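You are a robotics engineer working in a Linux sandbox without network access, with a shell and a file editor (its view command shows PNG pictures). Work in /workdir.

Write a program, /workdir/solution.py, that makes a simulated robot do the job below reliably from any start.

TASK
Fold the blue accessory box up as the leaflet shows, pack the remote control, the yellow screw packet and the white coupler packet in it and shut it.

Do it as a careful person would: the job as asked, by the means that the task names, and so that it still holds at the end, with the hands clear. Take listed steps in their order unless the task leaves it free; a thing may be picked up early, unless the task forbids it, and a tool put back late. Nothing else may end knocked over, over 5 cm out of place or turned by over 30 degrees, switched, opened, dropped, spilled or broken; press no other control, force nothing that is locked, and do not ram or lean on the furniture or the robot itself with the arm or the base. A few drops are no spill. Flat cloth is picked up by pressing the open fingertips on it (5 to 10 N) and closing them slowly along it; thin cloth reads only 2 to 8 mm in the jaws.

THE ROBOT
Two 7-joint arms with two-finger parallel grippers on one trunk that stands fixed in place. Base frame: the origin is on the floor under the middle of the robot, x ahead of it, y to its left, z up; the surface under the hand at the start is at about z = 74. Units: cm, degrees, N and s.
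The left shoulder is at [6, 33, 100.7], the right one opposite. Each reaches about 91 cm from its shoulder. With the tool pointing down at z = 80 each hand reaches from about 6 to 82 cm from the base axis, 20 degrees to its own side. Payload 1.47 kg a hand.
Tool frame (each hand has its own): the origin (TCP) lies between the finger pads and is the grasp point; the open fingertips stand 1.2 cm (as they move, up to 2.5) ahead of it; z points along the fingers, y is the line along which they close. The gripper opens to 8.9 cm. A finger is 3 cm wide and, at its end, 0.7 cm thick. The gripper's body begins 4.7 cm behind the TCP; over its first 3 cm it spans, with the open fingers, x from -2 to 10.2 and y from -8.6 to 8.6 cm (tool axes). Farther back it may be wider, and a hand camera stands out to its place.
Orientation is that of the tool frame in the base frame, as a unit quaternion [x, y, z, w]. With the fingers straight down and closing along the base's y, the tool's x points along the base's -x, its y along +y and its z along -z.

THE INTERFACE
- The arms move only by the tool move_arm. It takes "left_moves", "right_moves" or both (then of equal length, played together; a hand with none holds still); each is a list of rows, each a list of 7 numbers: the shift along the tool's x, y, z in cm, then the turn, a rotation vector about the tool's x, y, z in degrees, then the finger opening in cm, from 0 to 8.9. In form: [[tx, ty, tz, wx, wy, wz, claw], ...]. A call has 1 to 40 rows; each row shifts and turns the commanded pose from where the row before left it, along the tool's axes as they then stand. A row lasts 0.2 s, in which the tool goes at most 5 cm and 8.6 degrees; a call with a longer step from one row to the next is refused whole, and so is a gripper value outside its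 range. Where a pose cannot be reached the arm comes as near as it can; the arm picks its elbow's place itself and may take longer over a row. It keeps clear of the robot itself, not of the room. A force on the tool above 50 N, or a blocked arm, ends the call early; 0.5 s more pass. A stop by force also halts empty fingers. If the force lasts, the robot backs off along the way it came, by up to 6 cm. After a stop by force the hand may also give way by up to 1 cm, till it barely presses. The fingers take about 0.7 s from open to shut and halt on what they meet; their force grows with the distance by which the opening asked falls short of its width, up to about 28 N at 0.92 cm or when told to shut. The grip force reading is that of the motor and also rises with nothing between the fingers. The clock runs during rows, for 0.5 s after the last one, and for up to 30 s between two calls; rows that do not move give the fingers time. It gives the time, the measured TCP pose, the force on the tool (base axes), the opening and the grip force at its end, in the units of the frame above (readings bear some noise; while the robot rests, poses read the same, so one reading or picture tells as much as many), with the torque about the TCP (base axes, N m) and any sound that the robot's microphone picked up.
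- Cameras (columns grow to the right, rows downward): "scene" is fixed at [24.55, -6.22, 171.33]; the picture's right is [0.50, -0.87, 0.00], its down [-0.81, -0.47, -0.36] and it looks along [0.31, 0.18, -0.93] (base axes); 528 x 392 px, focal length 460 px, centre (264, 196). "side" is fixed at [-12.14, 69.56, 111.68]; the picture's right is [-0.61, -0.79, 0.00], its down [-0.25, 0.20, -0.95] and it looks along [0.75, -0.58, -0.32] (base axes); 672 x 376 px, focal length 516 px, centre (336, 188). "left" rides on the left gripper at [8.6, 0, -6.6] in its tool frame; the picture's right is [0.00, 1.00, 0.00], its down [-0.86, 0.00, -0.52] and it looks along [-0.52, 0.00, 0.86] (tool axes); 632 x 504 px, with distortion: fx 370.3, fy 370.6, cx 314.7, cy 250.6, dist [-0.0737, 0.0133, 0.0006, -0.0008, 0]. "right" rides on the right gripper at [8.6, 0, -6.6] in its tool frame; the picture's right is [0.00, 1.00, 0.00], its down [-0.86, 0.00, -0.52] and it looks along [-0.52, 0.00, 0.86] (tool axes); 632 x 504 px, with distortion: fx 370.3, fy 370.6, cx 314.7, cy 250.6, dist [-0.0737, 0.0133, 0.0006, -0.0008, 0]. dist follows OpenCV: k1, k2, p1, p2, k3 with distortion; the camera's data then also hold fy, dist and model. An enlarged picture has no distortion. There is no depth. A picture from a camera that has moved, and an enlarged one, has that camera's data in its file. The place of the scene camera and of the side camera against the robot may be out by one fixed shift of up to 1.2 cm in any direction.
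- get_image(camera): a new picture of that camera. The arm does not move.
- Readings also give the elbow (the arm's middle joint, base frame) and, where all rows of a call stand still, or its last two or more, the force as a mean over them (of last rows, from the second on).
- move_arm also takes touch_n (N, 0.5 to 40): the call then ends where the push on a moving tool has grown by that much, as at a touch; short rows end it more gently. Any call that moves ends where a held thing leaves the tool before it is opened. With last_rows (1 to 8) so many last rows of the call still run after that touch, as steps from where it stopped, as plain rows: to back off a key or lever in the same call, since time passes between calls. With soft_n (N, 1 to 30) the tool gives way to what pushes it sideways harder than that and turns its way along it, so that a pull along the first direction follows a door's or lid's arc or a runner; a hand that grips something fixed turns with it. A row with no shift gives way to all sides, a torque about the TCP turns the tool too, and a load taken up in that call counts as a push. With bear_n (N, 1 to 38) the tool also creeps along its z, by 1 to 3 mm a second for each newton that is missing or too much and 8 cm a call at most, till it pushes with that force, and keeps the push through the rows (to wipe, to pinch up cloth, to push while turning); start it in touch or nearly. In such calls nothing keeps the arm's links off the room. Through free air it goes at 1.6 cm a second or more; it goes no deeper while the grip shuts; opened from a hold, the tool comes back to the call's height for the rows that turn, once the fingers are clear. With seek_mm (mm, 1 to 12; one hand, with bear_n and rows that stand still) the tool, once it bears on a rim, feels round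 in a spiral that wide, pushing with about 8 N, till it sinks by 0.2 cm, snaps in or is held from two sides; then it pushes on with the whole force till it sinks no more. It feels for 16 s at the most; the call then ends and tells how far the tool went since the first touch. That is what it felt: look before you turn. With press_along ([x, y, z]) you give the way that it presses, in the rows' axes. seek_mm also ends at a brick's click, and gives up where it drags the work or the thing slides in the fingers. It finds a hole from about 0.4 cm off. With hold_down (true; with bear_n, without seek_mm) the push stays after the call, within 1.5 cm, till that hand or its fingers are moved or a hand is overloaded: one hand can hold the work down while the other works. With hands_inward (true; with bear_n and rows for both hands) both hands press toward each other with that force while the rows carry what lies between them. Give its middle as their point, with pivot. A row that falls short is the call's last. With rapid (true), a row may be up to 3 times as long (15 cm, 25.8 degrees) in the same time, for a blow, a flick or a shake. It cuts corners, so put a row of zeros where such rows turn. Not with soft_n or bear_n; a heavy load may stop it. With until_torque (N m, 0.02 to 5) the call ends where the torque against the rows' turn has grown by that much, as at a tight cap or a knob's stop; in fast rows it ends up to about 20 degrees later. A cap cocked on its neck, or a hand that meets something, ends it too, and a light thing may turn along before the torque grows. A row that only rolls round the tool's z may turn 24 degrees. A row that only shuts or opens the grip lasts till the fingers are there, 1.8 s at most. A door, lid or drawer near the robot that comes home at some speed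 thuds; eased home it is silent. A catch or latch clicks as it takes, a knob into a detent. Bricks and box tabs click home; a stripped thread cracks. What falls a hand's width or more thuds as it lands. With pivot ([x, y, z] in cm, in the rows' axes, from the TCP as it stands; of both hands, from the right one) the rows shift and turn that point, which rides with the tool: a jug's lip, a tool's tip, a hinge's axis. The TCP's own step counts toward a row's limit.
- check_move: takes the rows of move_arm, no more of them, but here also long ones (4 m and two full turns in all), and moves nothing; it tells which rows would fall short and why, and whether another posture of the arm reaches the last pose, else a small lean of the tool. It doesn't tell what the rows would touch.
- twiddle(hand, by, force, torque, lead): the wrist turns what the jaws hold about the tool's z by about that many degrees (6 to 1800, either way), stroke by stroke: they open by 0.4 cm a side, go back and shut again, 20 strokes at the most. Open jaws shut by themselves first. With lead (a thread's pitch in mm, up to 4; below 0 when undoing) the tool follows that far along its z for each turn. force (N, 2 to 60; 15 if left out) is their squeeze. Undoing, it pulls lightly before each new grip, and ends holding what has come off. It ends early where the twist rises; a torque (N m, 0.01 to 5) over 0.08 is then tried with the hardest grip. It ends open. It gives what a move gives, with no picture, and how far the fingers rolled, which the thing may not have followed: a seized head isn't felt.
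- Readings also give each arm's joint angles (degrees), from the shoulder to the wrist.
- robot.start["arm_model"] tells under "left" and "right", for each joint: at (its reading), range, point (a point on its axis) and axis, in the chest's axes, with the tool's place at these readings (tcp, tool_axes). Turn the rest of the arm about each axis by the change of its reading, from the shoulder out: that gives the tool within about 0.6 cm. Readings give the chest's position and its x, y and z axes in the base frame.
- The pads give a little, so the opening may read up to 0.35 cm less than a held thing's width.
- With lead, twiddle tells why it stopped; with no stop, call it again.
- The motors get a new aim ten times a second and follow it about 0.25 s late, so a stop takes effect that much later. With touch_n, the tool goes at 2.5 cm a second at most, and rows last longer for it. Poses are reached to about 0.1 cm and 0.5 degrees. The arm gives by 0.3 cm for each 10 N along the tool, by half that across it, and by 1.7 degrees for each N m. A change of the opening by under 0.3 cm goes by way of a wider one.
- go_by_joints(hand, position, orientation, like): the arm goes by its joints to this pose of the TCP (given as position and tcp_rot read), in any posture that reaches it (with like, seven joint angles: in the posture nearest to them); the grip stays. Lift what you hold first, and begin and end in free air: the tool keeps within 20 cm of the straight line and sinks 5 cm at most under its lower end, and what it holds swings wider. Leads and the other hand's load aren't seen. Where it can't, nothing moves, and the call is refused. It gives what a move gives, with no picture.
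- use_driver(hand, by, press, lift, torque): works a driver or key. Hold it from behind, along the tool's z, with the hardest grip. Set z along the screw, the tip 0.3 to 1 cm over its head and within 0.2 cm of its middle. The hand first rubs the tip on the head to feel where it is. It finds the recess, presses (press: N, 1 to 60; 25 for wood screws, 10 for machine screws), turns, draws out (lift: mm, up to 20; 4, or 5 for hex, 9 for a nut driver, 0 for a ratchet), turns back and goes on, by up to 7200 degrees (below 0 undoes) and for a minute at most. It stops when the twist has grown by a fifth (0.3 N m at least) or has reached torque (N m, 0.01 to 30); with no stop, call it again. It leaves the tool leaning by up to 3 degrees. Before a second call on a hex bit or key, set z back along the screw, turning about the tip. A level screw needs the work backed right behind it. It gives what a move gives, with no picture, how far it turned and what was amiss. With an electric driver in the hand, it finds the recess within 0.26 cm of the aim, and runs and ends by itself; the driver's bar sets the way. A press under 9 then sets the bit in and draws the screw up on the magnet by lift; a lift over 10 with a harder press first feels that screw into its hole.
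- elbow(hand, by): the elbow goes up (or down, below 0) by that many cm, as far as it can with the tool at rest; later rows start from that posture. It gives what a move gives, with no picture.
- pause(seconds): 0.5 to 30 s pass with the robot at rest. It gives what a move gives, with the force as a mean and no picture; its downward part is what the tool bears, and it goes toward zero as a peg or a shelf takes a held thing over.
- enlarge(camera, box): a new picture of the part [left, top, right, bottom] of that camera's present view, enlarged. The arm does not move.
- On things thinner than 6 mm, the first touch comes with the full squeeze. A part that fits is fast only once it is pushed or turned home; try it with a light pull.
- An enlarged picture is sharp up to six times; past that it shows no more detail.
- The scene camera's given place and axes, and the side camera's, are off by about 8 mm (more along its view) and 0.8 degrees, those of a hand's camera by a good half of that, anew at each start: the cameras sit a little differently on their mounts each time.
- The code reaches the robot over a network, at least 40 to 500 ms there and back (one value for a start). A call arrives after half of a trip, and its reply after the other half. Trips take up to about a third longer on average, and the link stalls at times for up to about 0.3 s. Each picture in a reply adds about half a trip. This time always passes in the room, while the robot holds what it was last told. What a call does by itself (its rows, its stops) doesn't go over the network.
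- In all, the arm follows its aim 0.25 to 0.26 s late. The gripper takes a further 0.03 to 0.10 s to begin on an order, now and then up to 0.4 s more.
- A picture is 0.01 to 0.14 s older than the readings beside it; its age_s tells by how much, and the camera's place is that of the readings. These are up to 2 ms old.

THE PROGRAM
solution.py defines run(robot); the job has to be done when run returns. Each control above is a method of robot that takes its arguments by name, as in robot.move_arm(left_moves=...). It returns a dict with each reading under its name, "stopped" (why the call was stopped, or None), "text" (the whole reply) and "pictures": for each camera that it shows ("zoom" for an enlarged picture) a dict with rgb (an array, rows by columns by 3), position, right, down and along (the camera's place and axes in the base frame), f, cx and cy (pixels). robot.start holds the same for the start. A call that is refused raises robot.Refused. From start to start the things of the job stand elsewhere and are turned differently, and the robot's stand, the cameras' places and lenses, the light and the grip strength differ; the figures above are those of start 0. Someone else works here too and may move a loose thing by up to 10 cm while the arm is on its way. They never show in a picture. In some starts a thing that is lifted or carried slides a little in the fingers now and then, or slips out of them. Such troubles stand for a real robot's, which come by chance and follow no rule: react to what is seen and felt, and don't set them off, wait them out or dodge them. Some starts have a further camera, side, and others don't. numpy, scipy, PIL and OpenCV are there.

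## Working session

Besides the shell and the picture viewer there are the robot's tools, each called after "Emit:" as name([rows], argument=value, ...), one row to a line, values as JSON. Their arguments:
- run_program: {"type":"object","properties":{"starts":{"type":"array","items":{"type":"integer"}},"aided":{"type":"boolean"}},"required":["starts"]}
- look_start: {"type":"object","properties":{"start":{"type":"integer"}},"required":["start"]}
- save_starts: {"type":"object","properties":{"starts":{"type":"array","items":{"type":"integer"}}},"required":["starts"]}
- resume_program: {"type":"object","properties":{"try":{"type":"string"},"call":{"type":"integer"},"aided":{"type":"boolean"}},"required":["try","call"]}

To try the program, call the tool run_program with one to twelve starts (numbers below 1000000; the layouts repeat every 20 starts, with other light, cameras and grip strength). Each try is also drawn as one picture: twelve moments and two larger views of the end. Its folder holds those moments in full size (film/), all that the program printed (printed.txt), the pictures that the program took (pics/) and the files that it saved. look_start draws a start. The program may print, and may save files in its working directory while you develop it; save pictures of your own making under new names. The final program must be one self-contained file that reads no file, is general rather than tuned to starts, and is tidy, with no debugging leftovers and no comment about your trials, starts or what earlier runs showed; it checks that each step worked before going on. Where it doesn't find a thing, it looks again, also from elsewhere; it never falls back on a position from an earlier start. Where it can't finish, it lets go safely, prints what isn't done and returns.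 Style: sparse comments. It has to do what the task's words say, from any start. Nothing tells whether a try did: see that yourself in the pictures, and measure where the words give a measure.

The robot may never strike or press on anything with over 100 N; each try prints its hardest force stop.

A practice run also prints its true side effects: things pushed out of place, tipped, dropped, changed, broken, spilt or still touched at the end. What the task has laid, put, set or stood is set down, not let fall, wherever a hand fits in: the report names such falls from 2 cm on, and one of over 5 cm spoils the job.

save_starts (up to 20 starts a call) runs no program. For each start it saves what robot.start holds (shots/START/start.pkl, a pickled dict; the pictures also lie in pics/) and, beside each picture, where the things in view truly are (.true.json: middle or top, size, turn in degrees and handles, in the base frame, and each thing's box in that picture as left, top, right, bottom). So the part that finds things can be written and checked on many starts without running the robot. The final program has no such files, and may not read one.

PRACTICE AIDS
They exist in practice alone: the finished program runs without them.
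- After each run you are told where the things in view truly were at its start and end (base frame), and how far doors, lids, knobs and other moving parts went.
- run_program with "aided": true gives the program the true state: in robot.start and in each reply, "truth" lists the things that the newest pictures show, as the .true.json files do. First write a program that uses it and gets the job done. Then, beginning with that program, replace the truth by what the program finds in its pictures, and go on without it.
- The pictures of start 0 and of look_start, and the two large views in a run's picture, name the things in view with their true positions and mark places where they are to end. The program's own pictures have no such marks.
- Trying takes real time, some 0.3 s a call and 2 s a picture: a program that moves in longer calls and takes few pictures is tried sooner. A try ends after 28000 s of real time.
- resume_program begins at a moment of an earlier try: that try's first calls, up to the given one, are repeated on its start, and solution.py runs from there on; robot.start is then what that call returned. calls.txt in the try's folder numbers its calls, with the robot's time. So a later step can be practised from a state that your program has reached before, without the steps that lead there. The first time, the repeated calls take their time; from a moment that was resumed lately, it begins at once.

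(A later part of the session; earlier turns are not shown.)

Emit:
run_program(starts=[100,101,102,103,104,105,106,107,108,109,110,111])

```text
start 100: the program ran to its end; ended at 808 s after 346 calls; force stops 0; side effects: none; picture: runs/057_start100/film.png
truly, at the start (base frame, cm): blue accessory box middle [38.7, 15.6, 74.1], turned -89.0 degrees; remote control middle [59.8, -2.4, 75.8], turned -82.0 degrees; blue accessory box inside top [39.1, 15.6, 74.3], turned -89.0 degrees; yellow screw packet middle [60.9, -9.7, 75.8], turned -82.0 degrees; white coupler packet middle [62.0, -17.1, 75.8], turned -82.0 degrees; blue accessory box back wall middle [48.5, 15.8, 74.1], turned to -0.0 degrees (shut 90.0, open 0.0); blue accessory box left back ear middle [48.1, 28.1, 74.1], turned to 0.0 degrees (shut 90.0, open 0.0); blue accessory box left outer wall middle [38.4, 29.1, 74.1], turned to 0.0 degrees (shut 90.0, open 0.0); blue accessory box right inner wall middle [39.1, -5.8, 74.1], turned to 0.0 degrees (shut 90.0, open 0.0); blue accessory box front wall middle [28.9, 15.4, 74.1], turned to 0.0 degrees (shut 90.0, open 0.0); blue accessory box right back ear middle [48.6, 3.6, 74.1], turned to 0.0 degrees (shut 90.0, open 0.0); blue accessory box lid middle [58.1, 16.0, 74.1], turned to -0.0 degrees (shut 90.0, open 0.0); red t-shirt middle [37.0, -37.0, 77.3]; blue accessory box left wall top middle [38.3, 33.1, 74.1], turned to 0.0 degrees (shut 90.0, open 0.0); blue accessory box right outer wall middle [38.9, 2.1, 74.1], turned to 0.0 degrees (shut 90.0, open 0.0); blue accessory box left front ear middle [28.7, 27.7, 74.1], turned to -0.0 degrees (shut 90.0, open 0.0)
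truly, at the end (base frame, cm): blue accessory box middle [42.2, 14.7, 74.1], turned -93.0 degrees; remote control middle [42.6, 14.6, 75.1], turned -93.0 degrees; blue accessory box inside top [42.6, 14.6, 74.3], turned -93.0 degrees; yellow screw packet middle [43.0, 20.3, 75.1], turned -96.0 degrees; white coupler packet middle [42.3, 8.8, 75.1], turned -93.0 degrees; red t-shirt middle [37.0, -37.0, 77.3]; grey washing basket middle [38.0, -37.6, 76.0], turned -90.0 degrees; blue accessory box left wall top middle [42.7, 24.2, 81.4], turned to 91.0 degrees (shut 90.0, open 0.0); blue accessory box left front ear middle [39.0, 24.3, 77.9], turned to 89.5 degrees (shut 90.0, open 0.0); blue accessory box left lid wing middle [42.6, 23.4, 78.9], turned to 89.1 degrees (shut 90.0, open 0.0); blue accessory box left outer wall middle [42.7, 24.5, 77.8], turned to 89.6 degrees (shut 90.0, open 0.0); blue accessory box left inner wall middle [42.7, 23.8, 77.8], turned to 88.4 degrees (shut 90.0, open 0.0); blue accessory box left back ear middle [46.0, 24.0, 77.6], turned to 89.6 degrees (shut 90.0, open 0.0); teal t-shirt middle [62.4, 60.1, 77.2]; blue accessory box lid middle [42.2, 14.7, 81.6], turned to 87.3 degrees (shut 90.0, open 0.0); blue accessory box tuck flap middle [36.3, 14.9, 78.5], turned to 91.6 degrees (shut 90.0, open 0.0)
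truly, parts that move: blue accessory box back wall turns from 90 (shut) to 0 (open) degrees: -0 at the start, -0.1 to 136.4 on the way, 91 at the end; blue accessory box left back ear turns from 90 (shut) to 0 (open) degrees: 0 at the start, -0.7 to 151.3 on the way, 89.6 at the end; blue accessory box left outer wall turns from 90 (shut) to 0 (open) degrees: 0 at the start, -1 to 90.3 on the way, 89.6 at the end; blue accessory box right inner wall turns from 90 (shut) to 0 (open) degrees: 0 at the start, 0 to 100.1 on the way, 92.7 at the end; blue accessory box front wall turns from 90 (shut) to 0 (open) degrees: 0 at the start, -25.3 to 135.2 on the way, 84.5 at the end; blue accessory box right back ear turns from 90 (shut) to 0 (open) degrees: 0 at the start, 0 to 152.3 on the way, 89.6 at the end; blue accessory box lid turns from 90 (shut) to 0 (open) degrees: -0 at the start, -5 to 87.3 on the way, 87.3 at the end; blue accessory box left wall top turns from 90 (shut) to 0 (open) degrees: 0 at the start, 0 to 99.4 on the way, 91 at the end
The box is folded, packed and shut.

start 101: the program ran to its end; ended at 825 s after 355 calls; force stops 0; side effects: none; picture: runs/057_start101/film.png
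truly, at the start (base frame, cm): blue accessory box middle [41.1, 15.6, 74.1], turned -85.0 degrees; remote control middle [71.6, -8.5, 75.8], turned -171.0 degrees; blue accessory box inside top [41.5, 15.7, 74.3], turned -85.0 degrees; yellow screw packet middle [64.3, -9.7, 75.8], turned -171.0 degrees; white coupler packet middle [56.8, -10.8, 75.8], turned -171.0 degrees; blue accessory box left back ear middle [49.8, 28.6, 74.1], turned to 0.0 degrees (shut 90.0, open 0.0); blue accessory box left outer wall middle [40.0, 29.1, 74.1], turned to 0.0 degrees (shut 90.0, open 0.0); blue accessory box left wall top middle [39.7, 33.1, 74.1], turned to 0.0 degrees (shut 90.0, open 0.0); blue accessory box left inner wall middle [39.4, 37.0, 74.1], turned to 0.0 degrees (shut 90.0, open 0.0); blue accessory box back wall middle [50.9, 16.4, 74.1], turned to -0.0 degrees (shut 90.0, open 0.0); blue accessory box right inner wall middle [42.8, -5.7, 74.1], turned to 0.0 degrees (shut 90.0, open 0.0); blue accessory box left lid wing middle [59.6, 28.6, 74.1], turned to 0.0 degrees (shut 90.0, open 0.0); blue accessory box left front ear middle [30.5, 27.1, 74.1], turned to -0.0 degrees (shut 90.0, open 0.0); blue accessory box right wall top middle [42.5, -1.8, 74.1], turned to 0.0 degrees (shut 90.0, open 0.0); blue accessory box right outer wall middle [42.1, 2.2, 74.1], turned to 0.0 degrees (shut 90.0, open 0.0); blue accessory box lid middle [60.5, 17.2, 74.1], turned to -0.0 degrees (shut 90.0, open 0.0)
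truly, at the end (base frame, cm): blue accessory box middle [42.1, 15.2, 74.1], turned -91.0 degrees; remote control middle [42.6, 15.2, 75.1], turned 89.0 degrees; blue accessory box inside top [42.5, 15.2, 74.3], turned -91.0 degrees; yellow screw packet middle [42.0, 20.9, 75.1], turned 88.0 degrees; white coupler packet middle [42.1, 9.3, 75.1], turned 90.0 degrees; red t-shirt middle [42.0, -37.0, 77.3]; grey washing basket middle [43.0, -37.6, 76.0], turned -90.0 degrees; blue accessory box left wall top middle [42.3, 24.7, 81.5], turned to 87.9 degrees (shut 90.0, open 0.0); blue accessory box left lid wing middle [42.2, 23.9, 78.9], turned to 89.7 degrees (shut 90.0, open 0.0); blue accessory box left front ear middle [38.9, 24.8, 77.7], turned to 89.6 degrees (shut 90.0, open 0.0); blue accessory box left outer wall middle [42.3, 25.1, 77.8], turned to 89.6 degrees (shut 90.0, open 0.0); blue accessory box left inner wall middle [42.3, 24.3, 77.9], turned to 91.6 degrees (shut 90.0, open 0.0); blue accessory box left back ear middle [45.6, 24.6, 77.6], turned to 89.6 degrees (shut 90.0, open 0.0); blue accessory box lid middle [42.1, 15.2, 81.6], turned to 87.2 degrees (shut 90.0, open 0.0); blue accessory box tuck flap middle [36.2, 15.3, 78.5], turned to 92.4 degrees (shut 90.0, open 0.0); blue accessory box front wall middle [35.9, 15.3, 77.8], turned to 89.3 degrees (shut 90.0, open 0.0)
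truly, parts that move: blue accessory box left back ear turns from 90 (shut) to 0 (open) degrees: 0 at the start, -0.1 to 151.1 on the way, 89.6 at the end; blue accessory box left outer wall turns from 90 (shut) to 0 (open) degrees: 0 at the start, -1 to 90.3 on the way, 89.6 at the end; blue accessory box left wall top turns from 90 (shut) to 0 (open) degrees: 0 at the start, 0 to 99 on the way, 87.9 at the end; blue accessory box left inner wall turns from 90 (shut) to 0 (open) degrees: 0 at the start, 0 to 109.8 on the way, 91.6 at the end; blue accessory box back wall turns from 90 (shut) to 0 (open) degrees: -0 at the start, -0.1 to 136.2 on the way, 91 at the end; blue accessory box right inner wall turns from 90 (shut) to 0 (open) degrees: 0 at the start, 0 to 110 on the way, 93 at the end; blue accessory box left lid wing turns from 90 (shut) to 0 (open) degrees: 0 at the start, 0 to 165.7 on the way, 89.7 at the end; blue accessory box left front ear turns from 90 (shut) to 0 (open) degrees: -0 at the start, -1.2 to 169.4 on the way, 89.6 at the end
The box is folded, packed and shut.

start 102: the program ran to its end; ended at 911 s after 389 calls; force stops 0; side effects: none; picture: runs/057_start102/film.png
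truly, at the start (base frame, cm): blue accessory box middle [48.9, 7.8, 74.1], turned -87.0 degrees; remote control middle [65.3, -12.4, 75.8], turned -89.0 degrees; blue accessory box inside top [49.3, 7.8, 74.3], turned -87.0 degrees; yellow screw packet middle [65.4, -19.8, 75.8], turned -89.0 degrees; white coupler packet middle [65.5, -27.3, 75.8], turned -89.0 degrees; blue accessory box front wall middle [39.1, 7.3, 74.1], turned to 0.0 degrees (shut 90.0, open 0.0); blue accessory box back wall middle [58.7, 8.2, 74.1], turned to -0.0 degrees (shut 90.0, open 0.0); blue accessory box left outer wall middle [48.2, 21.2, 74.1], turned to 0.0 degrees (shut 90.0, open 0.0); blue accessory box left front ear middle [38.6, 19.6, 74.1], turned to -0.0 degrees (shut 90.0, open 0.0); blue accessory box left back ear middle [57.9, 20.4, 74.1], turned to 0.0 degrees (shut 90.0, open 0.0); blue accessory box left wall top middle [48.0, 25.2, 74.1], turned to 0.0 degrees (shut 90.0, open 0.0); blue accessory box right outer wall middle [49.5, -5.7, 74.1], turned to 0.0 degrees (shut 90.0, open 0.0); blue accessory box right front ear middle [39.8, -4.9, 74.1], turned to -0.0 degrees (shut 90.0, open 0.0); blue accessory box right back ear middle [59.1, -4.0, 74.1], turned to 0.0 degrees (shut 90.0, open 0.0); blue accessory box left inner wall middle [47.9, 29.1, 74.1], turned to 0.0 degrees (shut 90.0, open 0.0); blue accessory box lid middle [68.3, 8.7, 74.1], turned to -0.0 degrees (shut 90.0, open 0.0)
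truly, at the end (base frame, cm): blue accessory box middle [42.1, 14.7, 74.1], turned -91.0 degrees; remote control middle [42.5, 14.6, 75.1], turned -92.0 degrees; blue accessory box inside top [42.5, 14.7, 74.3], turned -91.0 degrees; yellow screw packet middle [42.2, 19.6, 75.1], turned -93.0 degrees; white coupler packet middle [42.2, 9.2, 75.1], turned -90.0 degrees; blue accessory box left wall top middle [42.3, 24.3, 81.5], turned to 90.2 degrees (shut 90.0, open 0.0); red t-shirt middle [47.0, -47.0, 77.3]; blue accessory box left front ear middle [38.8, 24.3, 77.7], turned to 89.6 degrees (shut 90.0, open 0.0); blue accessory box left lid wing middle [42.2, 23.5, 78.8], turned to 89.1 degrees (shut 90.0, open 0.0); blue accessory box left outer wall middle [42.3, 24.6, 77.8], turned to 89.6 degrees (shut 90.0, open 0.0); blue accessory box left inner wall middle [42.3, 23.9, 77.9], turned to 89.3 degrees (shut 90.0, open 0.0); grey washing basket middle [48.0, -47.6, 76.0], turned -90.0 degrees; blue accessory box left back ear middle [45.6, 24.2, 77.6], turned to 89.6 degrees (shut 90.0, open 0.0); blue accessory box lid middle [42.1, 14.7, 81.6], turned to 87.7 degrees (shut 90.0, open 0.0); goods board middle [64.4, -19.9, 74.5], turned -89.0 degrees; blue accessory box tuck flap middle [36.2, 14.9, 78.4], turned to 91.9 degrees (shut 90.0, open 0.0)
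truly, parts that move: blue accessory box front wall turns from 90 (shut) to 0 (open) degrees: 0 at the start, -25.7 to 135.4 on the way, 88.5 at the end; blue accessory box back wall turns from 90 (shut) to 0 (open) degrees: -0 at the start, -0.1 to 136.5 on the way, 91 at the end; blue accessory box left outer wall turns from 90 (shut) to 0 (open) degrees: 0 at the start, -1.2 to 90.3 on the way, 89.6 at the end; blue accessory box left front ear turns from 90 (shut) to 0 (open) degrees: -0 at the start, -1.4 to 169.5 on the way, 89.6 at the end; blue accessory box left back ear turns from 90 (shut) to 0 (open) degrees: 0 at the start, -0.3 to 153.1 on the way, 89.6 at the end; blue accessory box left wall top turns from 90 (shut) to 0 (open) degrees: 0 at the start, 0 to 98.6 on the way, 90.2 at the end; blue accessory box right outer wall turns from 90 (shut) to 0 (open) degrees: 0 at the start, -1.1 to 90.3 on the way, 89.6 at the end; blue accessory box right front ear turns from 90 (shut) to 0 (open) degrees: -0 at the start, -6.3 to 166.8 on the way, 89.6 at the end
The box is folded, packed and shut.

start 103: the program ran to its end; ended at 792 s after 352 calls; force stops 0; side effects: none; picture: runs/057_start103/film.png
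truly, at the start (base frame, cm): blue accessory box middle [34.6, 18.3, 74.1], turned -74.0 degrees; remote control middle [68.5, -3.4, 75.8], turned 178.0 degrees; blue accessory box inside top [35.0, 18.4, 74.3], turned -74.0 degrees; yellow screw packet middle [61.1, -3.2, 75.8], turned 178.0 degrees; white coupler packet middle [53.6, -3.0, 75.8], turned 178.0 degrees; blue accessory box back wall middle [44.1, 20.9, 74.1], turned to -0.0 degrees (shut 90.0, open 0.0); blue accessory box left back ear middle [40.7, 32.7, 74.1], turned to 0.0 degrees (shut 90.0, open 0.0); blue accessory box right inner wall middle [40.4, -2.4, 74.1], turned to 0.0 degrees (shut 90.0, open 0.0); blue accessory box left outer wall middle [31.0, 31.3, 74.1], turned to 0.0 degrees (shut 90.0, open 0.0); goods board middle [61.1, -2.2, 74.5], turned 178.0 degrees; blue accessory box right wall top middle [39.3, 1.4, 74.1], turned to 0.0 degrees (shut 90.0, open 0.0); blue accessory box lid middle [53.4, 23.5, 74.1], turned to -0.0 degrees (shut 90.0, open 0.0); blue accessory box left lid wing middle [50.3, 34.5, 74.1], turned to 0.0 degrees (shut 90.0, open 0.0); blue accessory box left wall top middle [30.0, 35.1, 74.1], turned to 0.0 degrees (shut 90.0, open 0.0); blue accessory box right back ear middle [47.2, 9.0, 74.1], turned to 0.0 degrees (shut 90.0, open 0.0); blue accessory box front wall middle [25.2, 15.7, 74.1], turned to 0.0 degrees (shut 90.0, open 0.0)
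truly, at the end (base frame, cm): blue accessory box middle [41.2, 14.6, 74.1], turned -93.0 degrees; remote control middle [41.6, 14.7, 75.1], turned 87.0 degrees; blue accessory box inside top [41.6, 14.6, 74.3], turned -93.0 degrees; yellow screw packet middle [41.8, 20.6, 75.1], turned 84.0 degrees; white coupler packet middle [41.3, 9.1, 75.1], turned 89.0 degrees; red t-shirt middle [37.0, -32.0, 77.3]; grey washing basket middle [38.0, -32.6, 76.0], turned -90.0 degrees; blue accessory box left wall top middle [41.7, 24.1, 81.5], turned to 88.8 degrees (shut 90.0, open 0.0); blue accessory box left lid wing middle [41.7, 23.4, 78.8], turned to 89.1 degrees (shut 90.0, open 0.0); blue accessory box left front ear middle [38.3, 24.3, 77.7], turned to 89.6 degrees (shut 90.0, open 0.0); blue accessory box left outer wall middle [41.8, 24.5, 77.8], turned to 89.6 degrees (shut 90.0, open 0.0); blue accessory box left inner wall middle [41.7, 23.8, 77.9], turned to 90.7 degrees (shut 90.0, open 0.0); blue accessory box left back ear middle [45.1, 24.0, 77.6], turned to 89.6 degrees (shut 90.0, open 0.0); blue accessory box lid middle [41.2, 14.6, 81.6], turned to 87.8 degrees (shut 90.0, open 0.0); blue accessory box tuck flap middle [35.3, 15.0, 78.4], turned to 91.9 degrees (shut 90.0, open 0.0); folded teal t-shirt middle [70.5, -32.4, 76.9], turned -89.0 degrees
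truly, parts that move: blue accessory box back wall turns from 90 (shut) to 0 (open) degrees: -0 at the start, -0.1 to 136.3 on the way, 91 at the end; blue accessory box left back ear turns from 90 (shut) to 0 (open) degrees: 0 at the start, -0.4 to 151.9 on the way, 89.6 at the end; blue accessory box right inner wall turns from 90 (shut) to 0 (open) degrees: 0 at the start, 0 to 110.2 on the way, 92.4 at the end; blue accessory box left outer wall turns from 90 (shut) to 0 (open) degrees: 0 at the start, -1.1 to 90.3 on the way, 89.6 at the end; blue accessory box right wall top turns from 90 (shut) to 0 (open) degrees: 0 at the start, 0 to 99.2 on the way, 87.1 at the end; blue accessory box lid turns from 90 (shut) to 0 (open) degrees: -0 at the start, -4.9 to 87.8 on the way, 87.8 at the end; blue accessory box left lid wing turns from 90 (shut) to 0 (open) degrees: 0 at the start, 0 to 162 on the way, 89.1 at the end; blue accessory box left wall top turns from 90 (shut) to 0 (open) degrees: 0 at the start, 0 to 99.3 on the way, 88.8 at the end
The box is folded, packed and shut.

start 104: the program ran to its end; ended at 870 s after 370 calls; force stops 0; side effects: none; picture: runs/057_start104/film.png
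truly, at the start (base frame, cm): blue accessory box middle [35.6, 15.0, 74.1], turned -90.0 degrees; remote control middle [56.0, -8.4, 75.8], turned -90.0 degrees; blue accessory box inside top [36.0, 15.0, 74.3], turned -90.0 degrees; yellow screw packet middle [56.0, -15.8, 75.8], turned -90.0 degrees; white coupler packet middle [56.0, -23.3, 75.8], turned -90.0 degrees; blue accessory box back wall middle [45.4, 15.0, 74.1], turned to -0.0 degrees (shut 90.0, open 0.0); blue accessory box left back ear middle [45.4, 27.2, 74.1], turned to 0.0 degrees (shut 90.0, open 0.0); blue accessory box left outer wall middle [35.7, 28.5, 74.1], turned to 0.0 degrees (shut 90.0, open 0.0); blue accessory box left wall top middle [35.7, 32.5, 74.1], turned to 0.0 degrees (shut 90.0, open 0.0); blue accessory box lid middle [55.1, 14.9, 74.1], turned to -0.0 degrees (shut 90.0, open 0.0); blue accessory box left lid wing middle [55.1, 26.4, 74.1], turned to 0.0 degrees (shut 90.0, open 0.0); goods board middle [55.0, -15.8, 74.5], turned -90.0 degrees; blue accessory box front wall middle [25.9, 15.1, 74.1], turned to 0.0 degrees (shut 90.0, open 0.0); blue accessory box left front ear middle [26.0, 27.3, 74.1], turned to -0.0 degrees (shut 90.0, open 0.0); blue accessory box right inner wall middle [35.5, -6.4, 74.1], turned to 0.0 degrees (shut 90.0, open 0.0); blue accessory box left inner wall middle [35.7, 36.4, 74.1], turned to 0.0 degrees (shut 90.0, open 0.0)
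truly, at the end (base frame, cm): blue accessory box middle [40.1, 15.1, 74.1], turned -91.0 degrees; remote control middle [40.5, 15.0, 75.1], turned -91.0 degrees; blue accessory box inside top [40.5, 15.1, 74.3], turned -91.0 degrees; yellow screw packet middle [40.2, 20.7, 75.1], turned -91.0 degrees; white coupler packet middle [40.6, 9.3, 75.1], turned -81.0 degrees; red t-shirt middle [37.0, -42.0, 77.3]; blue accessory box left wall top middle [40.2, 24.7, 81.4], turned to 92.0 degrees (shut 90.0, open 0.0); grey washing basket middle [38.0, -42.6, 76.0], turned -90.0 degrees; blue accessory box left outer wall middle [40.2, 25.0, 77.8], turned to 89.6 degrees (shut 90.0, open 0.0); blue accessory box left lid wing middle [40.3, 23.9, 78.6], turned to 89.2 degrees (shut 90.0, open 0.0); blue accessory box left front ear middle [36.8, 24.7, 77.7], turned to 89.6 degrees (shut 90.0, open 0.0); blue accessory box left inner wall middle [40.2, 24.3, 77.8], turned to 87.4 degrees (shut 90.0, open 0.0); blue accessory box left back ear middle [43.5, 24.6, 77.6], turned to 89.6 degrees (shut 90.0, open 0.0); goods board middle [55.0, -15.8, 74.5], turned -90.0 degrees; teal t-shirt middle [62.4, 55.1, 77.2]; blue accessory box lid middle [40.1, 15.1, 81.3], turned to 90.4 degrees (shut 90.0, open 0.0)
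truly, parts that move: blue accessory box back wall turns from 90 (shut) to 0 (open) degrees: -0 at the start, -0.1 to 136.3 on the way, 91 at the end; blue accessory box left back ear turns from 90 (shut) to 0 (open) degrees: 0 at the start, -0.1 to 152.8 on the way, 89.6 at the end; blue accessory box left outer wall turns from 90 (shut) to 0 (open) degrees: 0 at the start, -1.1 to 90.3 on the way, 89.6 at the end; blue accessory box left wall top turns from 90 (shut) to 0 (open) degrees: 0 at the start, 0 to 99.6 on the way, 92 at the end; blue accessory box lid turns from 90 (shut) to 0 (open) degrees: -0 at the start, -4.7 to 90.4 on the way, 90.4 at the end; blue accessory box left lid wing turns from 90 (shut) to 0 (open) degrees: 0 at the start, 0 to 163.3 on the way, 89.2 at the end; blue accessory box front wall turns from 90 (shut) to 0 (open) degrees: 0 at the start, -24.4 to 135.5 on the way, 89.2 at the end; blue accessory box left front ear turns from 90 (shut) to 0 (open) degrees: -0 at the start, -1.5 to 167.4 on the way, 89.6 at the end
The box is folded, packed and shut.

start 105: the program ran to its end; ended at 855 s after 355 calls; force stops 0; side effects: none; picture: runs/057_start105/film.png
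truly, at the start (base frame, cm): blue accessory box middle [34.3, 21.5, 74.1], turned -68.0 degrees; remote control middle [58.0, 2.5, 75.8], turned -85.0 degrees; blue accessory box inside top [34.7, 21.7, 74.3], turned -68.0 degrees; yellow screw packet middle [58.7, -4.8, 75.8], turned -85.0 degrees; white coupler packet middle [59.3, -12.3, 75.8], turned -85.0 degrees; goods board middle [57.7, -4.9, 74.5], turned -85.0 degrees; blue accessory box right inner wall middle [42.3, 1.7, 74.1], turned to 0.0 degrees (shut 90.0, open 0.0); blue accessory box back wall middle [43.4, 25.2, 74.1], turned to -0.0 degrees (shut 90.0, open 0.0); blue accessory box lid middle [52.4, 28.8, 74.1], turned to -0.0 degrees (shut 90.0, open 0.0); blue accessory box left back ear middle [38.7, 36.5, 74.1], turned to 0.0 degrees (shut 90.0, open 0.0); blue accessory box left lid wing middle [48.1, 39.4, 74.1], turned to 0.0 degrees (shut 90.0, open 0.0); blue accessory box right wall top middle [40.8, 5.3, 74.1], turned to 0.0 degrees (shut 90.0, open 0.0); blue accessory box right back ear middle [47.9, 13.8, 74.1], turned to 0.0 degrees (shut 90.0, open 0.0); blue accessory box tuck flap middle [61.0, 32.3, 74.1], turned to -0.0 degrees (shut 90.0, open 0.0); blue accessory box right outer wall middle [39.4, 9.0, 74.1], turned to 0.0 degrees (shut 90.0, open 0.0); folded teal t-shirt middle [70.5, -32.4, 76.9], turned -89.0 degrees
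truly, at the end (base frame, cm): blue accessory box middle [42.2, 14.7, 74.1], turned -91.0 degrees; remote control middle [42.6, 14.6, 75.1], turned -91.0 degrees; blue accessory box inside top [42.6, 14.7, 74.3], turned -91.0 degrees; yellow screw packet middle [42.7, 20.6, 75.1], turned -92.0 degrees; white coupler packet middle [42.3, 9.0, 75.1], turned -91.0 degrees; red t-shirt middle [37.0, -32.0, 77.3]; grey washing basket middle [38.0, -32.6, 76.0], turned -90.0 degrees; blue accessory box left wall top middle [42.4, 24.2, 81.4], turned to 91.1 degrees (shut 90.0, open 0.0); blue accessory box left front ear middle [38.9, 24.3, 77.8], turned to 89.5 degrees (shut 90.0, open 0.0); blue accessory box left outer wall middle [42.4, 24.6, 77.8], turned to 89.6 degrees (shut 90.0, open 0.0); blue accessory box left lid wing middle [42.4, 23.5, 78.6], turned to 89.2 degrees (shut 90.0, open 0.0); blue accessory box left inner wall middle [42.4, 23.9, 77.8], turned to 88.3 degrees (shut 90.0, open 0.0); blue accessory box left back ear middle [45.7, 24.2, 77.6], turned to 89.6 degrees (shut 90.0, open 0.0); blue accessory box lid middle [42.2, 14.7, 81.4], turned to 89.6 degrees (shut 90.0, open 0.0); blue accessory box tuck flap middle [36.3, 14.8, 78.0], turned to 90.0 degrees (shut 90.0, open 0.0); folded teal t-shirt middle [70.5, -32.4, 76.9], turned -89.0 degrees
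truly, parts that move: blue accessory box right inner wall turns from 90 (shut) to 0 (open) degrees: 0 at the start, -0.5 to 110.3 on the way, 98.2 at the end; blue accessory box back wall turns from 90 (shut) to 0 (open) degrees: -0 at the start, -0.1 to 136.1 on the way, 91 at the end; blue accessory box lid turns from 90 (shut) to 0 (open) degrees: -0 at the start, -4.2 to 89.6 on the way, 89.6 at the end; blue accessory box left back ear turns from 90 (shut) to 0 (open) degrees: 0 at the start, -0.2 to 151.5 on the way, 89.6 at the end; blue accessory box left lid wing turns from 90 (shut) to 0 (open) degrees: 0 at the start, 0 to 164.1 on the way, 89.2 at the end; blue accessory box right wall top turns from 90 (shut) to 0 (open) degrees: 0 at the start, -0.7 to 99.5 on the way, 81.1 at the end; blue accessory box right back ear turns from 90 (shut) to 0 (open) degrees: 0 at the start, 0 to 154.7 on the way, 89.6 at the end; blue accessory box tuck flap turns from 90 (shut) to 0 (open) degrees: -0 at the start, -0 to 118.4 on the way, 90 at the end
The box is folded, packed and shut.

start 106: the program ran to its end; ended at 817 s after 357 calls; force stops 0; side effects: none; picture: runs/057_start106/film.png
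truly, at the start (base frame, cm): blue accessory box middle [47.3, 22.8, 74.1], turned -74.0 degrees; remote control middle [73.4, 7.6, 75.8], turned -85.0 degrees; blue accessory box inside top [47.7, 22.9, 74.3], turned -74.0 degrees; yellow screw packet middle [74.0, 0.3, 75.8], turned -85.0 degrees; white coupler packet middle [74.6, -7.2, 75.8], turned -85.0 degrees; cable bar middle [58.5, -79.0, 74.5], turned -90.0 degrees; patch panel middle [67.5, -79.0, 78.6], turned -90.0 degrees; blue accessory box left front ear middle [34.5, 31.8, 74.1], turned to -0.0 degrees (shut 90.0, open 0.0); blue accessory box front wall middle [37.9, 20.0, 74.1], turned to 0.0 degrees (shut 90.0, open 0.0); blue accessory box left outer wall middle [43.5, 35.7, 74.1], turned to 0.0 degrees (shut 90.0, open 0.0); blue accessory box left wall top middle [42.4, 39.5, 74.1], turned to 0.0 degrees (shut 90.0, open 0.0); blue accessory box left inner wall middle [41.3, 43.3, 74.1], turned to 0.0 degrees (shut 90.0, open 0.0); blue accessory box left back ear middle [53.1, 37.2, 74.1], turned to 0.0 degrees (shut 90.0, open 0.0); red t-shirt middle [52.0, -27.0, 77.3]; blue accessory box right front ear middle [41.4, 8.3, 74.1], turned to -0.0 degrees (shut 90.0, open 0.0); blue accessory box back wall middle [56.7, 25.5, 74.1], turned to -0.0 degrees (shut 90.0, open 0.0)
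truly, at the end (base frame, cm): blue accessory box middle [41.5, 15.0, 74.1], turned -91.0 degrees; remote control middle [41.9, 15.2, 75.1], turned -92.0 degrees; blue accessory box inside top [41.9, 15.0, 74.3], turned -91.0 degrees; yellow screw packet middle [42.0, 21.0, 75.1], turned -97.0 degrees; white coupler packet middle [41.4, 9.5, 75.1], turned -91.0 degrees; red t-shirt middle [52.0, -27.0, 77.3]; blue accessory box left wall top middle [41.7, 24.5, 81.5], turned to 89.6 degrees (shut 90.0, open 0.0); grey washing basket middle [53.0, -27.6, 76.0], turned -90.0 degrees; blue accessory box left front ear middle [38.0, 24.6, 77.9], turned to 89.6 degrees (shut 90.0, open 0.0); blue accessory box left outer wall middle [41.8, 24.8, 77.8], turned to 89.6 degrees (shut 90.0, open 0.0); blue accessory box left lid wing middle [41.7, 23.7, 78.8], turned to 89.2 degrees (shut 90.0, open 0.0); blue accessory box left inner wall middle [41.7, 24.1, 77.9], turned to 89.9 degrees (shut 90.0, open 0.0); blue accessory box left back ear middle [45.1, 24.4, 77.6], turned to 89.6 degrees (shut 90.0, open 0.0); blue accessory box lid middle [41.5, 15.0, 81.5], turned to 88.5 degrees (shut 90.0, open 0.0); blue accessory box tuck flap middle [35.6, 15.1, 78.2], turned to 90.7 degrees (shut 90.0, open 0.0); blue accessory box front wall middle [35.0, 15.1, 77.8], turned to 84.5 degrees (shut 90.0, open 0.0)
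truly, parts that move: blue accessory box left front ear turns from 90 (shut) to 0 (open) degrees: -0 at the start, -1.4 to 168.6 on the way, 89.6 at the end; blue accessory box front wall turns from 90 (shut) to 0 (open) degrees: 0 at the start, -24.8 to 135.4 on the way, 84.5 at the end; blue accessory box left outer wall turns from 90 (shut) to 0 (open) degrees: 0 at the start, -1.3 to 90.3 on the way, 89.6 at the end; blue accessory box left wall top turns from 90 (shut) to 0 (open) degrees: 0 at the start, 0 to 99.2 on the way, 89.6 at the end; blue accessory box left inner wall turns from 90 (shut) to 0 (open) degrees: 0 at the start, 0 to 110 on the way, 89.9 at the end; blue accessory box left back ear turns from 90 (shut) to 0 (open) degrees: 0 at the start, -0.2 to 150.6 on the way, 89.6 at the end; blue accessory box right front ear turns from 90 (shut) to 0 (open) degrees: -0 at the start, -7.5 to 167.8 on the way, 89.6 at the end; blue accessory box back wall turns from 90 (shut) to 0 (open) degrees: -0 at the start, -0.1 to 136.5 on the way, 91 at the end
The box is folded, packed and shut.

start 107: the program ran to its end; ended at 903 s after 354 calls; force stops 0; side effects: none; picture: runs/057_start107/film.png
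truly, at the start (base frame, cm): blue accessory box middle [42.0, 26.8, 74.1], turned -87.0 degrees; remote control middle [61.0, 1.6, 75.8], turned -90.0 degrees; blue accessory box inside top [42.4, 26.8, 74.3], turned -87.0 degrees; yellow screw packet middle [61.0, -5.8, 75.8], turned -90.0 degrees; white coupler packet middle [61.0, -13.3, 75.8], turned -90.0 degrees; blue accessory box right inner wall middle [43.2, 5.4, 74.1], turned to 0.0 degrees (shut 90.0, open 0.0); goods board middle [60.0, -5.8, 74.5], turned -90.0 degrees; blue accessory box right wall top middle [43.0, 9.3, 74.1], turned to 0.0 degrees (shut 90.0, open 0.0); blue accessory box front wall middle [32.2, 26.2, 74.1], turned to 0.0 degrees (shut 90.0, open 0.0); blue accessory box right outer wall middle [42.8, 13.3, 74.1], turned to 0.0 degrees (shut 90.0, open 0.0); blue accessory box right front ear middle [33.0, 13.9, 74.1], turned to -0.0 degrees (shut 90.0, open 0.0); blue accessory box back wall middle [51.8, 27.4, 74.1], turned to -0.0 degrees (shut 90.0, open 0.0); blue accessory box right back ear middle [52.3, 15.1, 74.1], turned to 0.0 degrees (shut 90.0, open 0.0); blue accessory box left outer wall middle [41.1, 40.2, 74.1], turned to 0.0 degrees (shut 90.0, open 0.0); red t-shirt middle [42.0, -32.0, 77.3]; blue accessory box left front ear middle [31.6, 38.4, 74.1], turned to -0.0 degrees (shut 90.0, open 0.0)
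truly, at the end (base frame, cm): blue accessory box middle [42.2, 15.0, 74.1], turned -92.0 degrees; remote control middle [42.5, 14.9, 75.1], turned -92.0 degrees; blue accessory box inside top [42.6, 15.0, 74.3], turned -92.0 degrees; yellow screw packet middle [42.6, 20.5, 75.1], turned -93.0 degrees; white coupler packet middle [42.6, 9.3, 75.1], turned -85.0 degrees; red t-shirt middle [42.0, -32.0, 77.3]; grey washing basket middle [43.0, -32.6, 76.0], turned -90.0 degrees; blue accessory box left wall top middle [42.5, 24.5, 81.5], turned to 88.8 degrees (shut 90.0, open 0.0); blue accessory box left front ear middle [38.9, 24.6, 77.8], turned to 89.6 degrees (shut 90.0, open 0.0); blue accessory box left lid wing middle [42.4, 23.7, 78.8], turned to 89.1 degrees (shut 90.0, open 0.0); blue accessory box left outer wall middle [42.5, 24.8, 77.8], turned to 89.6 degrees (shut 90.0, open 0.0); blue accessory box left inner wall middle [42.5, 24.1, 77.9], turned to 90.6 degrees (shut 90.0, open 0.0); blue accessory box left back ear middle [45.8, 24.4, 77.6], turned to 89.6 degrees (shut 90.0, open 0.0); blue accessory box lid middle [42.2, 15.0, 81.6], turned to 87.8 degrees (shut 90.0, open 0.0); blue accessory box tuck flap middle [36.2, 15.2, 78.4], turned to 91.4 degrees (shut 90.0, open 0.0); blue accessory box front wall middle [35.8, 15.2, 77.8], turned to 86.4 degrees (shut 90.0, open 0.0)
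truly, parts that move: blue accessory box right inner wall turns from 90 (shut) to 0 (open) degrees: 0 at the start, 0 to 110.1 on the way, 91.5 at the end; blue accessory box right wall top turns from 90 (shut) to 0 (open) degrees: 0 at the start, 0 to 98.7 on the way, 88 at the end; blue accessory box front wall turns from 90 (shut) to 0 (open) degrees: 0 at the start, -25 to 134.8 on the way, 86.4 at the end; blue accessory box right outer wall turns from 90 (shut) to 0 (open) degrees: 0 at the start, -0.7 to 90.2 on the way, 89.6 at the end; blue accessory box right front ear turns from 90 (shut) to 0 (open) degrees: -0 at the start, -8.2 to 166.4 on the way, 89.6 at the end; blue accessory box back wall turns from 90 (shut) to 0 (open) degrees: -0 at the start, -0.1 to 136.6 on the way, 91.1 at the end; blue accessory box right back ear turns from 90 (shut) to 0 (open) degrees: 0 at the start, 0 to 150.5 on the way, 89.6 at the end; blue accessory box left outer wall turns from 90 (shut) to 0 (open) degrees: 0 at the start, -1.4 to 90.3 on the way, 89.6 at the end
The box is folded, packed and shut.

start 108: the program ran to its end; ended at 878 s after 367 calls; force stops 0; side effects: none; picture: runs/057_start108/film.png
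truly, at the start (base frame, cm): blue accessory box middle [48.3, 26.6, 74.1], turned -94.0 degrees; remote control middle [66.0, 1.6, 75.8], turned -90.0 degrees; blue accessory box inside top [48.7, 26.6, 74.3], turned -94.0 degrees; yellow screw packet middle [66.0, -5.8, 75.8], turned -90.0 degrees; white coupler packet middle [66.0, -13.3, 75.8], turned -90.0 degrees; blue accessory box front wall middle [38.6, 27.2, 74.1], turned to 0.0 degrees (shut 90.0, open 0.0); blue accessory box right inner wall middle [46.9, 5.2, 74.1], turned to 0.0 degrees (shut 90.0, open 0.0); red t-shirt middle [47.0, -32.0, 77.3]; blue accessory box right front ear middle [37.9, 15.0, 74.1], turned to -0.0 degrees (shut 90.0, open 0.0); blue accessory box right outer wall middle [47.5, 13.1, 74.1], turned to 0.0 degrees (shut 90.0, open 0.0); blue accessory box back wall middle [58.1, 25.9, 74.1], turned to -0.0 degrees (shut 90.0, open 0.0); goods board middle [65.0, -5.8, 74.5], turned -90.0 degrees; blue accessory box right wall top middle [47.2, 9.1, 74.1], turned to 0.0 degrees (shut 90.0, open 0.0); grey washing basket middle [48.0, -32.6, 76.0], turned -90.0 degrees; blue accessory box left front ear middle [39.5, 39.4, 74.1], turned to -0.0 degrees (shut 90.0, open 0.0); blue accessory box left outer wall middle [49.2, 40.1, 74.1], turned to 0.0 degrees (shut 90.0, open 0.0)
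truly, at the end (base frame, cm): blue accessory box middle [41.7, 15.0, 74.1], turned -93.0 degrees; remote control middle [42.1, 14.9, 75.1], turned -93.0 degrees; blue accessory box inside top [42.1, 15.0, 74.3], turned -93.0 degrees; yellow screw packet middle [42.3, 20.5, 75.1], turned -96.0 degrees; white coupler packet middle [41.8, 9.5, 75.1], turned -92.0 degrees; red t-shirt middle [47.0, -32.0, 77.3]; grey washing basket middle [48.0, -32.6, 76.0], turned -90.0 degrees; blue accessory box left wall top middle [42.3, 24.5, 81.5], turned to 84.1 degrees (shut 90.0, open 0.0); blue accessory box left front ear middle [38.9, 24.7, 77.7], turned to 89.6 degrees (shut 90.0, open 0.0); blue accessory box left outer wall middle [42.3, 24.8, 77.8], turned to 89.7 degrees (shut 90.0, open 0.0); blue accessory box left lid wing middle [42.3, 23.7, 78.6], turned to 89.2 degrees (shut 90.0, open 0.0); blue accessory box left inner wall middle [42.3, 24.1, 77.9], turned to 95.4 degrees (shut 90.0, open 0.0); blue accessory box left back ear middle [45.6, 24.3, 77.6], turned to 89.6 degrees (shut 90.0, open 0.0); blue accessory box lid middle [41.7, 15.0, 81.3], turned to 90.3 degrees (shut 90.0, open 0.0); blue accessory box tuck flap middle [35.8, 15.3, 77.9], turned to 89.4 degrees (shut 90.0, open 0.0); blue accessory box front wall middle [35.5, 15.4, 77.8], turned to 89.2 degrees (shut 90.0, open 0.0)
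truly, parts that move: blue accessory box front wall turns from 90 (shut) to 0 (open) degrees: 0 at the start, -24.2 to 135.2 on the way, 89.2 at the end; blue accessory box right inner wall turns from 90 (shut) to 0 (open) degrees: 0 at the start, 0 to 110.2 on the way, 92.7 at the end; blue accessory box right front ear turns from 90 (shut) to 0 (open) degrees: -0 at the start, -7.1 to 168.4 on the way, 89.5 at the end; blue accessory box right outer wall turns from 90 (shut) to 0 (open) degrees: 0 at the start, -0.7 to 90.3 on the way, 89.6 at the end; blue accessory box back wall turns from 90 (shut) to 0 (open) degrees: -0 at the start, -0.1 to 136.2 on the way, 91 at the end; blue accessory box right wall top turns from 90 (shut) to 0 (open) degrees: 0 at the start, 0 to 99 on the way, 86.7 at the end; blue accessory box left front ear turns from 90 (shut) to 0 (open) degrees: -0 at the start, -1.2 to 168 on the way, 89.6 at the end; blue accessory box left outer wall turns from 90 (shut) to 0 (open) degrees: 0 at the start, -1 to 90.3 on the way, 89.7 at the end
The box is folded, packed and shut.

start 109: the program ran to its end; ended at 851 s after 348 calls; force stops 0; side effects: none; picture: runs/057_start109/film.png
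truly, at the start (base frame, cm): blue accessory box middle [53.2, 9.9, 74.1], turned -93.0 degrees; remote control middle [65.0, -19.2, 75.8], turned -8.0 degrees; blue accessory box inside top [53.6, 9.9, 74.3], turned -93.0 degrees; yellow screw packet middle [72.3, -20.3, 75.8], turned -8.0 degrees; white coupler packet middle [79.7, -21.3, 75.8], turned -8.0 degrees; blue accessory box right inner wall middle [52.1, -11.5, 74.1], turned to 0.0 degrees (shut 90.0, open 0.0); blue accessory box left front ear middle [44.2, 22.7, 74.1], turned to -0.0 degrees (shut 90.0, open 0.0); blue accessory box front wall middle [43.5, 10.4, 74.1], turned to 0.0 degrees (shut 90.0, open 0.0); blue accessory box right wall top middle [52.3, -7.5, 74.1], turned to 0.0 degrees (shut 90.0, open 0.0); blue accessory box left outer wall middle [54.0, 23.4, 74.1], turned to 0.0 degrees (shut 90.0, open 0.0); blue accessory box right outer wall middle [52.5, -3.6, 74.1], turned to 0.0 degrees (shut 90.0, open 0.0); blue accessory box left wall top middle [54.2, 27.4, 74.1], turned to 0.0 degrees (shut 90.0, open 0.0); goods board middle [72.2, -21.2, 74.5], turned -8.0 degrees; blue accessory box left inner wall middle [54.4, 31.3, 74.1], turned to 0.0 degrees (shut 90.0, open 0.0); blue accessory box right back ear middle [62.2, -2.9, 74.1], turned to 0.0 degrees (shut 90.0, open 0.0); blue accessory box right front ear middle [42.9, -1.8, 74.1], turned to -0.0 degrees (shut 90.0, open 0.0)
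truly, at the end (base frame, cm): blue accessory box middle [44.5, 13.9, 74.1], turned -89.0 degrees; remote control middle [44.9, 13.8, 75.1], turned -89.0 degrees; blue accessory box inside top [44.9, 13.9, 74.3], turned -89.0 degrees; yellow screw packet middle [44.5, 19.3, 75.1], turned -90.0 degrees; white coupler packet middle [44.8, 7.8, 75.1], turned -86.0 degrees; blue accessory box left wall top middle [44.3, 23.4, 81.5], turned to 87.9 degrees (shut 90.0, open 0.0); red t-shirt middle [52.0, -47.0, 77.3]; blue accessory box left front ear middle [40.9, 23.3, 77.7], turned to 89.5 degrees (shut 90.0, open 0.0); blue accessory box left lid wing middle [44.2, 22.6, 78.9], turned to 89.1 degrees (shut 90.0, open 0.0); blue accessory box left outer wall middle [44.3, 23.7, 77.8], turned to 89.6 degrees (shut 90.0, open 0.0); blue accessory box left inner wall middle [44.3, 23.0, 77.9], turned to 91.5 degrees (shut 90.0, open 0.0); blue accessory box left back ear middle [47.6, 23.5, 77.6], turned to 89.6 degrees (shut 90.0, open 0.0); grey washing basket middle [53.0, -47.6, 76.0], turned -90.0 degrees; blue accessory box lid middle [44.5, 13.9, 81.6], turned to 87.3 degrees (shut 90.0, open 0.0); blue accessory box tuck flap middle [38.6, 13.7, 78.5], turned to 92.3 degrees (shut 90.0, open 0.0); blue accessory box right wall top middle [44.7, 4.4, 81.5], turned to 89.4 degrees (shut 90.0, open 0.0)
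truly, parts that move: blue accessory box right inner wall turns from 90 (shut) to 0 (open) degrees: 0 at the start, 0 to 108.4 on the way, 90 at the end; blue accessory box left front ear turns from 90 (shut) to 0 (open) degrees: -0 at the start, -1.3 to 166 on the way, 89.5 at the end; blue accessory box front wall turns from 90 (shut) to 0 (open) degrees: 0 at the start, -23.8 to 135.3 on the way, 89.3 at the end; blue accessory box right wall top turns from 90 (shut) to 0 (open) degrees: 0 at the start, 0 to 99.4 on the way, 89.4 at the end; blue accessory box left outer wall turns from 90 (shut) to 0 (open) degrees: 0 at the start, -0.7 to 90.3 on the way, 89.6 at the end; blue accessory box right outer wall turns from 90 (shut) to 0 (open) degrees: 0 at the start, -0.6 to 90.3 on the way, 89.6 at the end; blue accessory box left wall top turns from 90 (shut) to 0 (open) degrees: 0 at the start, 0 to 99.5 on the way, 87.9 at the end; blue accessory box left inner wall turns from 90 (shut) to 0 (open) degrees: 0 at the start, 0 to 107.1 on the way, 91.5 at the end
The box is folded, packed and shut.

start 110: the program ran to its end; ended at 838 s after 351 calls; force stops 0; side effects: none; picture: runs/057_start110/film.png
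truly, at the start (base frame, cm): blue accessory box middle [36.5, 18.9, 74.1], turned -80.0 degrees; remote control middle [56.0, -3.4, 75.8], turned -90.0 degrees; blue accessory box inside top [36.8, 19.0, 74.3], turned -80.0 degrees; yellow screw packet middle [56.0, -10.8, 75.8], turned -90.0 degrees; white coupler packet middle [56.0, -18.3, 75.8], turned -90.0 degrees; blue accessory box back wall middle [46.1, 20.7, 74.1], turned to -0.0 degrees (shut 90.0, open 0.0); blue accessory box right back ear middle [48.2, 8.6, 74.1], turned to 0.0 degrees (shut 90.0, open 0.0); blue accessory box right outer wall middle [38.9, 5.7, 74.1], turned to 0.0 degrees (shut 90.0, open 0.0); blue accessory box lid middle [55.6, 22.4, 74.1], turned to -0.0 degrees (shut 90.0, open 0.0); blue accessory box left back ear middle [43.8, 32.7, 74.1], turned to 0.0 degrees (shut 90.0, open 0.0); blue accessory box front wall middle [26.8, 17.2, 74.1], turned to 0.0 degrees (shut 90.0, open 0.0); blue accessory box right lid wing middle [57.6, 11.2, 74.1], turned to 0.0 degrees (shut 90.0, open 0.0); blue accessory box right wall top middle [39.6, 1.7, 74.1], turned to 0.0 degrees (shut 90.0, open 0.0); blue accessory box left outer wall middle [34.0, 32.2, 74.1], turned to 0.0 degrees (shut 90.0, open 0.0); blue accessory box right front ear middle [29.1, 5.1, 74.1], turned to -0.0 degrees (shut 90.0, open 0.0); blue accessory box left lid wing middle [53.5, 33.7, 74.1], turned to 0.0 degrees (shut 90.0, open 0.0)
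truly, at the end (base frame, cm): blue accessory box middle [39.0, 15.0, 74.1], turned -91.0 degrees; remote control middle [39.3, 15.1, 75.1], turned -91.0 degrees; blue accessory box inside top [39.4, 15.0, 74.3], turned -91.0 degrees; yellow screw packet middle [39.2, 20.6, 75.1], turned -91.0 degrees; white coupler packet middle [38.9, 9.6, 75.1], turned -89.0 degrees; red t-shirt middle [37.0, -37.0, 77.3]; grey washing basket middle [38.0, -37.6, 76.0], turned -90.0 degrees; blue accessory box left wall top middle [39.2, 24.5, 81.4], turned to 91.7 degrees (shut 90.0, open 0.0); blue accessory box left outer wall middle [39.2, 24.8, 77.8], turned to 89.6 degrees (shut 90.0, open 0.0); blue accessory box left lid wing middle [39.2, 23.7, 78.7], turned to 89.2 degrees (shut 90.0, open 0.0); blue accessory box left front ear middle [35.7, 24.6, 77.7], turned to 89.6 degrees (shut 90.0, open 0.0); blue accessory box left inner wall middle [39.2, 24.1, 77.8], turned to 87.7 degrees (shut 90.0, open 0.0); blue accessory box left back ear middle [42.5, 24.4, 77.6], turned to 89.6 degrees (shut 90.0, open 0.0); goods board middle [55.0, -10.8, 74.5], turned -90.0 degrees; blue accessory box lid middle [39.0, 15.0, 81.5], turned to 88.8 degrees (shut 90.0, open 0.0); teal t-shirt middle [62.4, 60.1, 77.2]
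truly, parts that move: blue accessory box back wall turns from 90 (shut) to 0 (open) degrees: -0 at the start, -0.1 to 136.3 on the way, 91 at the end; blue accessory box right back ear turns from 90 (shut) to 0 (open) degrees: 0 at the start, 0 to 155.5 on the way, 89.6 at the end; blue accessory box right outer wall turns from 90 (shut) to 0 (open) degrees: 0 at the start, -1.4 to 90.3 on the way, 89.7 at the end; blue accessory box lid turns from 90 (shut) to 0 (open) degrees: -0 at the start, -3.2 to 88.8 on the way, 88.8 at the end; blue accessory box left back ear turns from 90 (shut) to 0 (open) degrees: 0 at the start, -0.3 to 151.9 on the way, 89.6 at the end; blue accessory box front wall turns from 90 (shut) to 0 (open) degrees: 0 at the start, -25.1 to 135.9 on the way, 88.3 at the end; blue accessory box right lid wing turns from 90 (shut) to 0 (open) degrees: 0 at the start, -0.3 to 164.4 on the way, 89.2 at the end; blue accessory box right wall top turns from 90 (shut) to 0 (open) degrees: 0 at the start, -0.4 to 99 on the way, 82.7 at the end
The box is folded, packed and shut.

start 111: the program ran to its end; ended at 924 s after 357 calls; force stops 0; side effects: none; picture: runs/057_start111/film.png
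truly, at the start (base frame, cm): blue accessory box middle [47.9, 16.6, 74.1], turned -85.0 degrees; remote control middle [66.0, -8.4, 75.8], turned -90.0 degrees; blue accessory box inside top [48.3, 16.7, 74.3], turned -85.0 degrees; yellow screw packet middle [66.0, -15.8, 75.8], turned -90.0 degrees; white coupler packet middle [66.0, -23.3, 75.8], turned -90.0 degrees; blue accessory box front wall middle [38.2, 15.7, 74.1], turned to 0.0 degrees (shut 90.0, open 0.0); blue accessory box right inner wall middle [49.9, -4.7, 74.1], turned to 0.0 degrees (shut 90.0, open 0.0); blue accessory box left front ear middle [37.1, 28.0, 74.1], turned to -0.0 degrees (shut 90.0, open 0.0); blue accessory box left outer wall middle [46.7, 30.1, 74.1], turned to 0.0 degrees (shut 90.0, open 0.0); blue accessory box right front ear middle [39.4, 3.5, 74.1], turned to -0.0 degrees (shut 90.0, open 0.0); blue accessory box right wall top middle [49.5, -0.8, 74.1], turned to 0.0 degrees (shut 90.0, open 0.0); blue accessory box back wall middle [57.7, 17.5, 74.1], turned to -0.0 degrees (shut 90.0, open 0.0); red t-shirt middle [47.0, -42.0, 77.3]; blue accessory box right outer wall middle [49.1, 3.2, 74.1], turned to 0.0 degrees (shut 90.0, open 0.0); blue accessory box left wall top middle [46.3, 34.0, 74.1], turned to 0.0 degrees (shut 90.0, open 0.0); blue accessory box left back ear middle [56.4, 29.7, 74.1], turned to 0.0 degrees (shut 90.0, open 0.0)
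truly, at the end (base frame, cm): blue accessory box middle [41.5, 14.6, 74.1], turned -94.0 degrees; remote control middle [42.0, 14.8, 75.1], turned -93.0 degrees; blue accessory box inside top [41.9, 14.6, 74.3], turned -94.0 degrees; yellow screw packet middle [42.3, 20.6, 75.1], turned -96.0 degrees; white coupler packet middle [41.5, 9.1, 75.1], turned -92.0 degrees; red t-shirt middle [47.0, -42.0, 77.3]; blue accessory box left wall top middle [42.1, 24.1, 81.5], turned to 87.0 degrees (shut 90.0, open 0.0); grey washing basket middle [48.0, -42.6, 76.0], turned -90.0 degrees; blue accessory box left front ear middle [38.7, 24.3, 77.7], turned to 89.6 degrees (shut 90.0, open 0.0); blue accessory box left outer wall middle [42.1, 24.5, 77.8], turned to 89.6 degrees (shut 90.0, open 0.0); blue accessory box left lid wing middle [42.0, 23.3, 78.8], turned to 89.2 degrees (shut 90.0, open 0.0); blue accessory box left inner wall middle [42.1, 23.7, 77.9], turned to 92.4 degrees (shut 90.0, open 0.0); blue accessory box left back ear middle [45.4, 23.9, 77.6], turned to 89.6 degrees (shut 90.0, open 0.0); blue accessory box lid middle [41.5, 14.6, 81.5], turned to 88.2 degrees (shut 90.0, open 0.0); blue accessory box tuck flap middle [35.6, 15.0, 78.3], turned to 91.4 degrees (shut 90.0, open 0.0); blue accessory box front wall middle [35.3, 15.0, 77.8], turned to 89.3 degrees (shut 90.0, open 0.0)
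truly, parts that move: blue accessory box front wall turns from 90 (shut) to 0 (open) degrees: 0 at the start, -25 to 135.4 on the way, 89.3 at the end; blue accessory box right inner wall turns from 90 (shut) to 0 (open) degrees: 0 at the start, 0 to 110.1 on the way, 94.9 at the end; blue accessory box left front ear turns from 90 (shut) to 0 (open) degrees: -0 at the start, -1.4 to 167.6 on the way, 89.6 at the end; blue accessory box left outer wall turns from 90 (shut) to 0 (open) degrees: 0 at the start, -1.3 to 90.3 on the way, 89.6 at the end; blue accessory box right front ear turns from 90 (shut) to 0 (open) degrees: -0 at the start, -6.2 to 169.4 on the way, 89.6 at the end; blue accessory box right wall top turns from 90 (shut) to 0 (open) degrees: 0 at the start, 0 to 95.3 on the way, 84.5 at the end; blue accessory box back wall turns from 90 (shut) to 0 (open) degrees: -0 at the start, -0.1 to 136.6 on the way, 91 at the end; blue accessory box right outer wall turns from 90 (shut) to 0 (open) degrees: 0 at the start, -0.8 to 90 on the way, 89.7 at the end
The box is folded, packed and shut.
```

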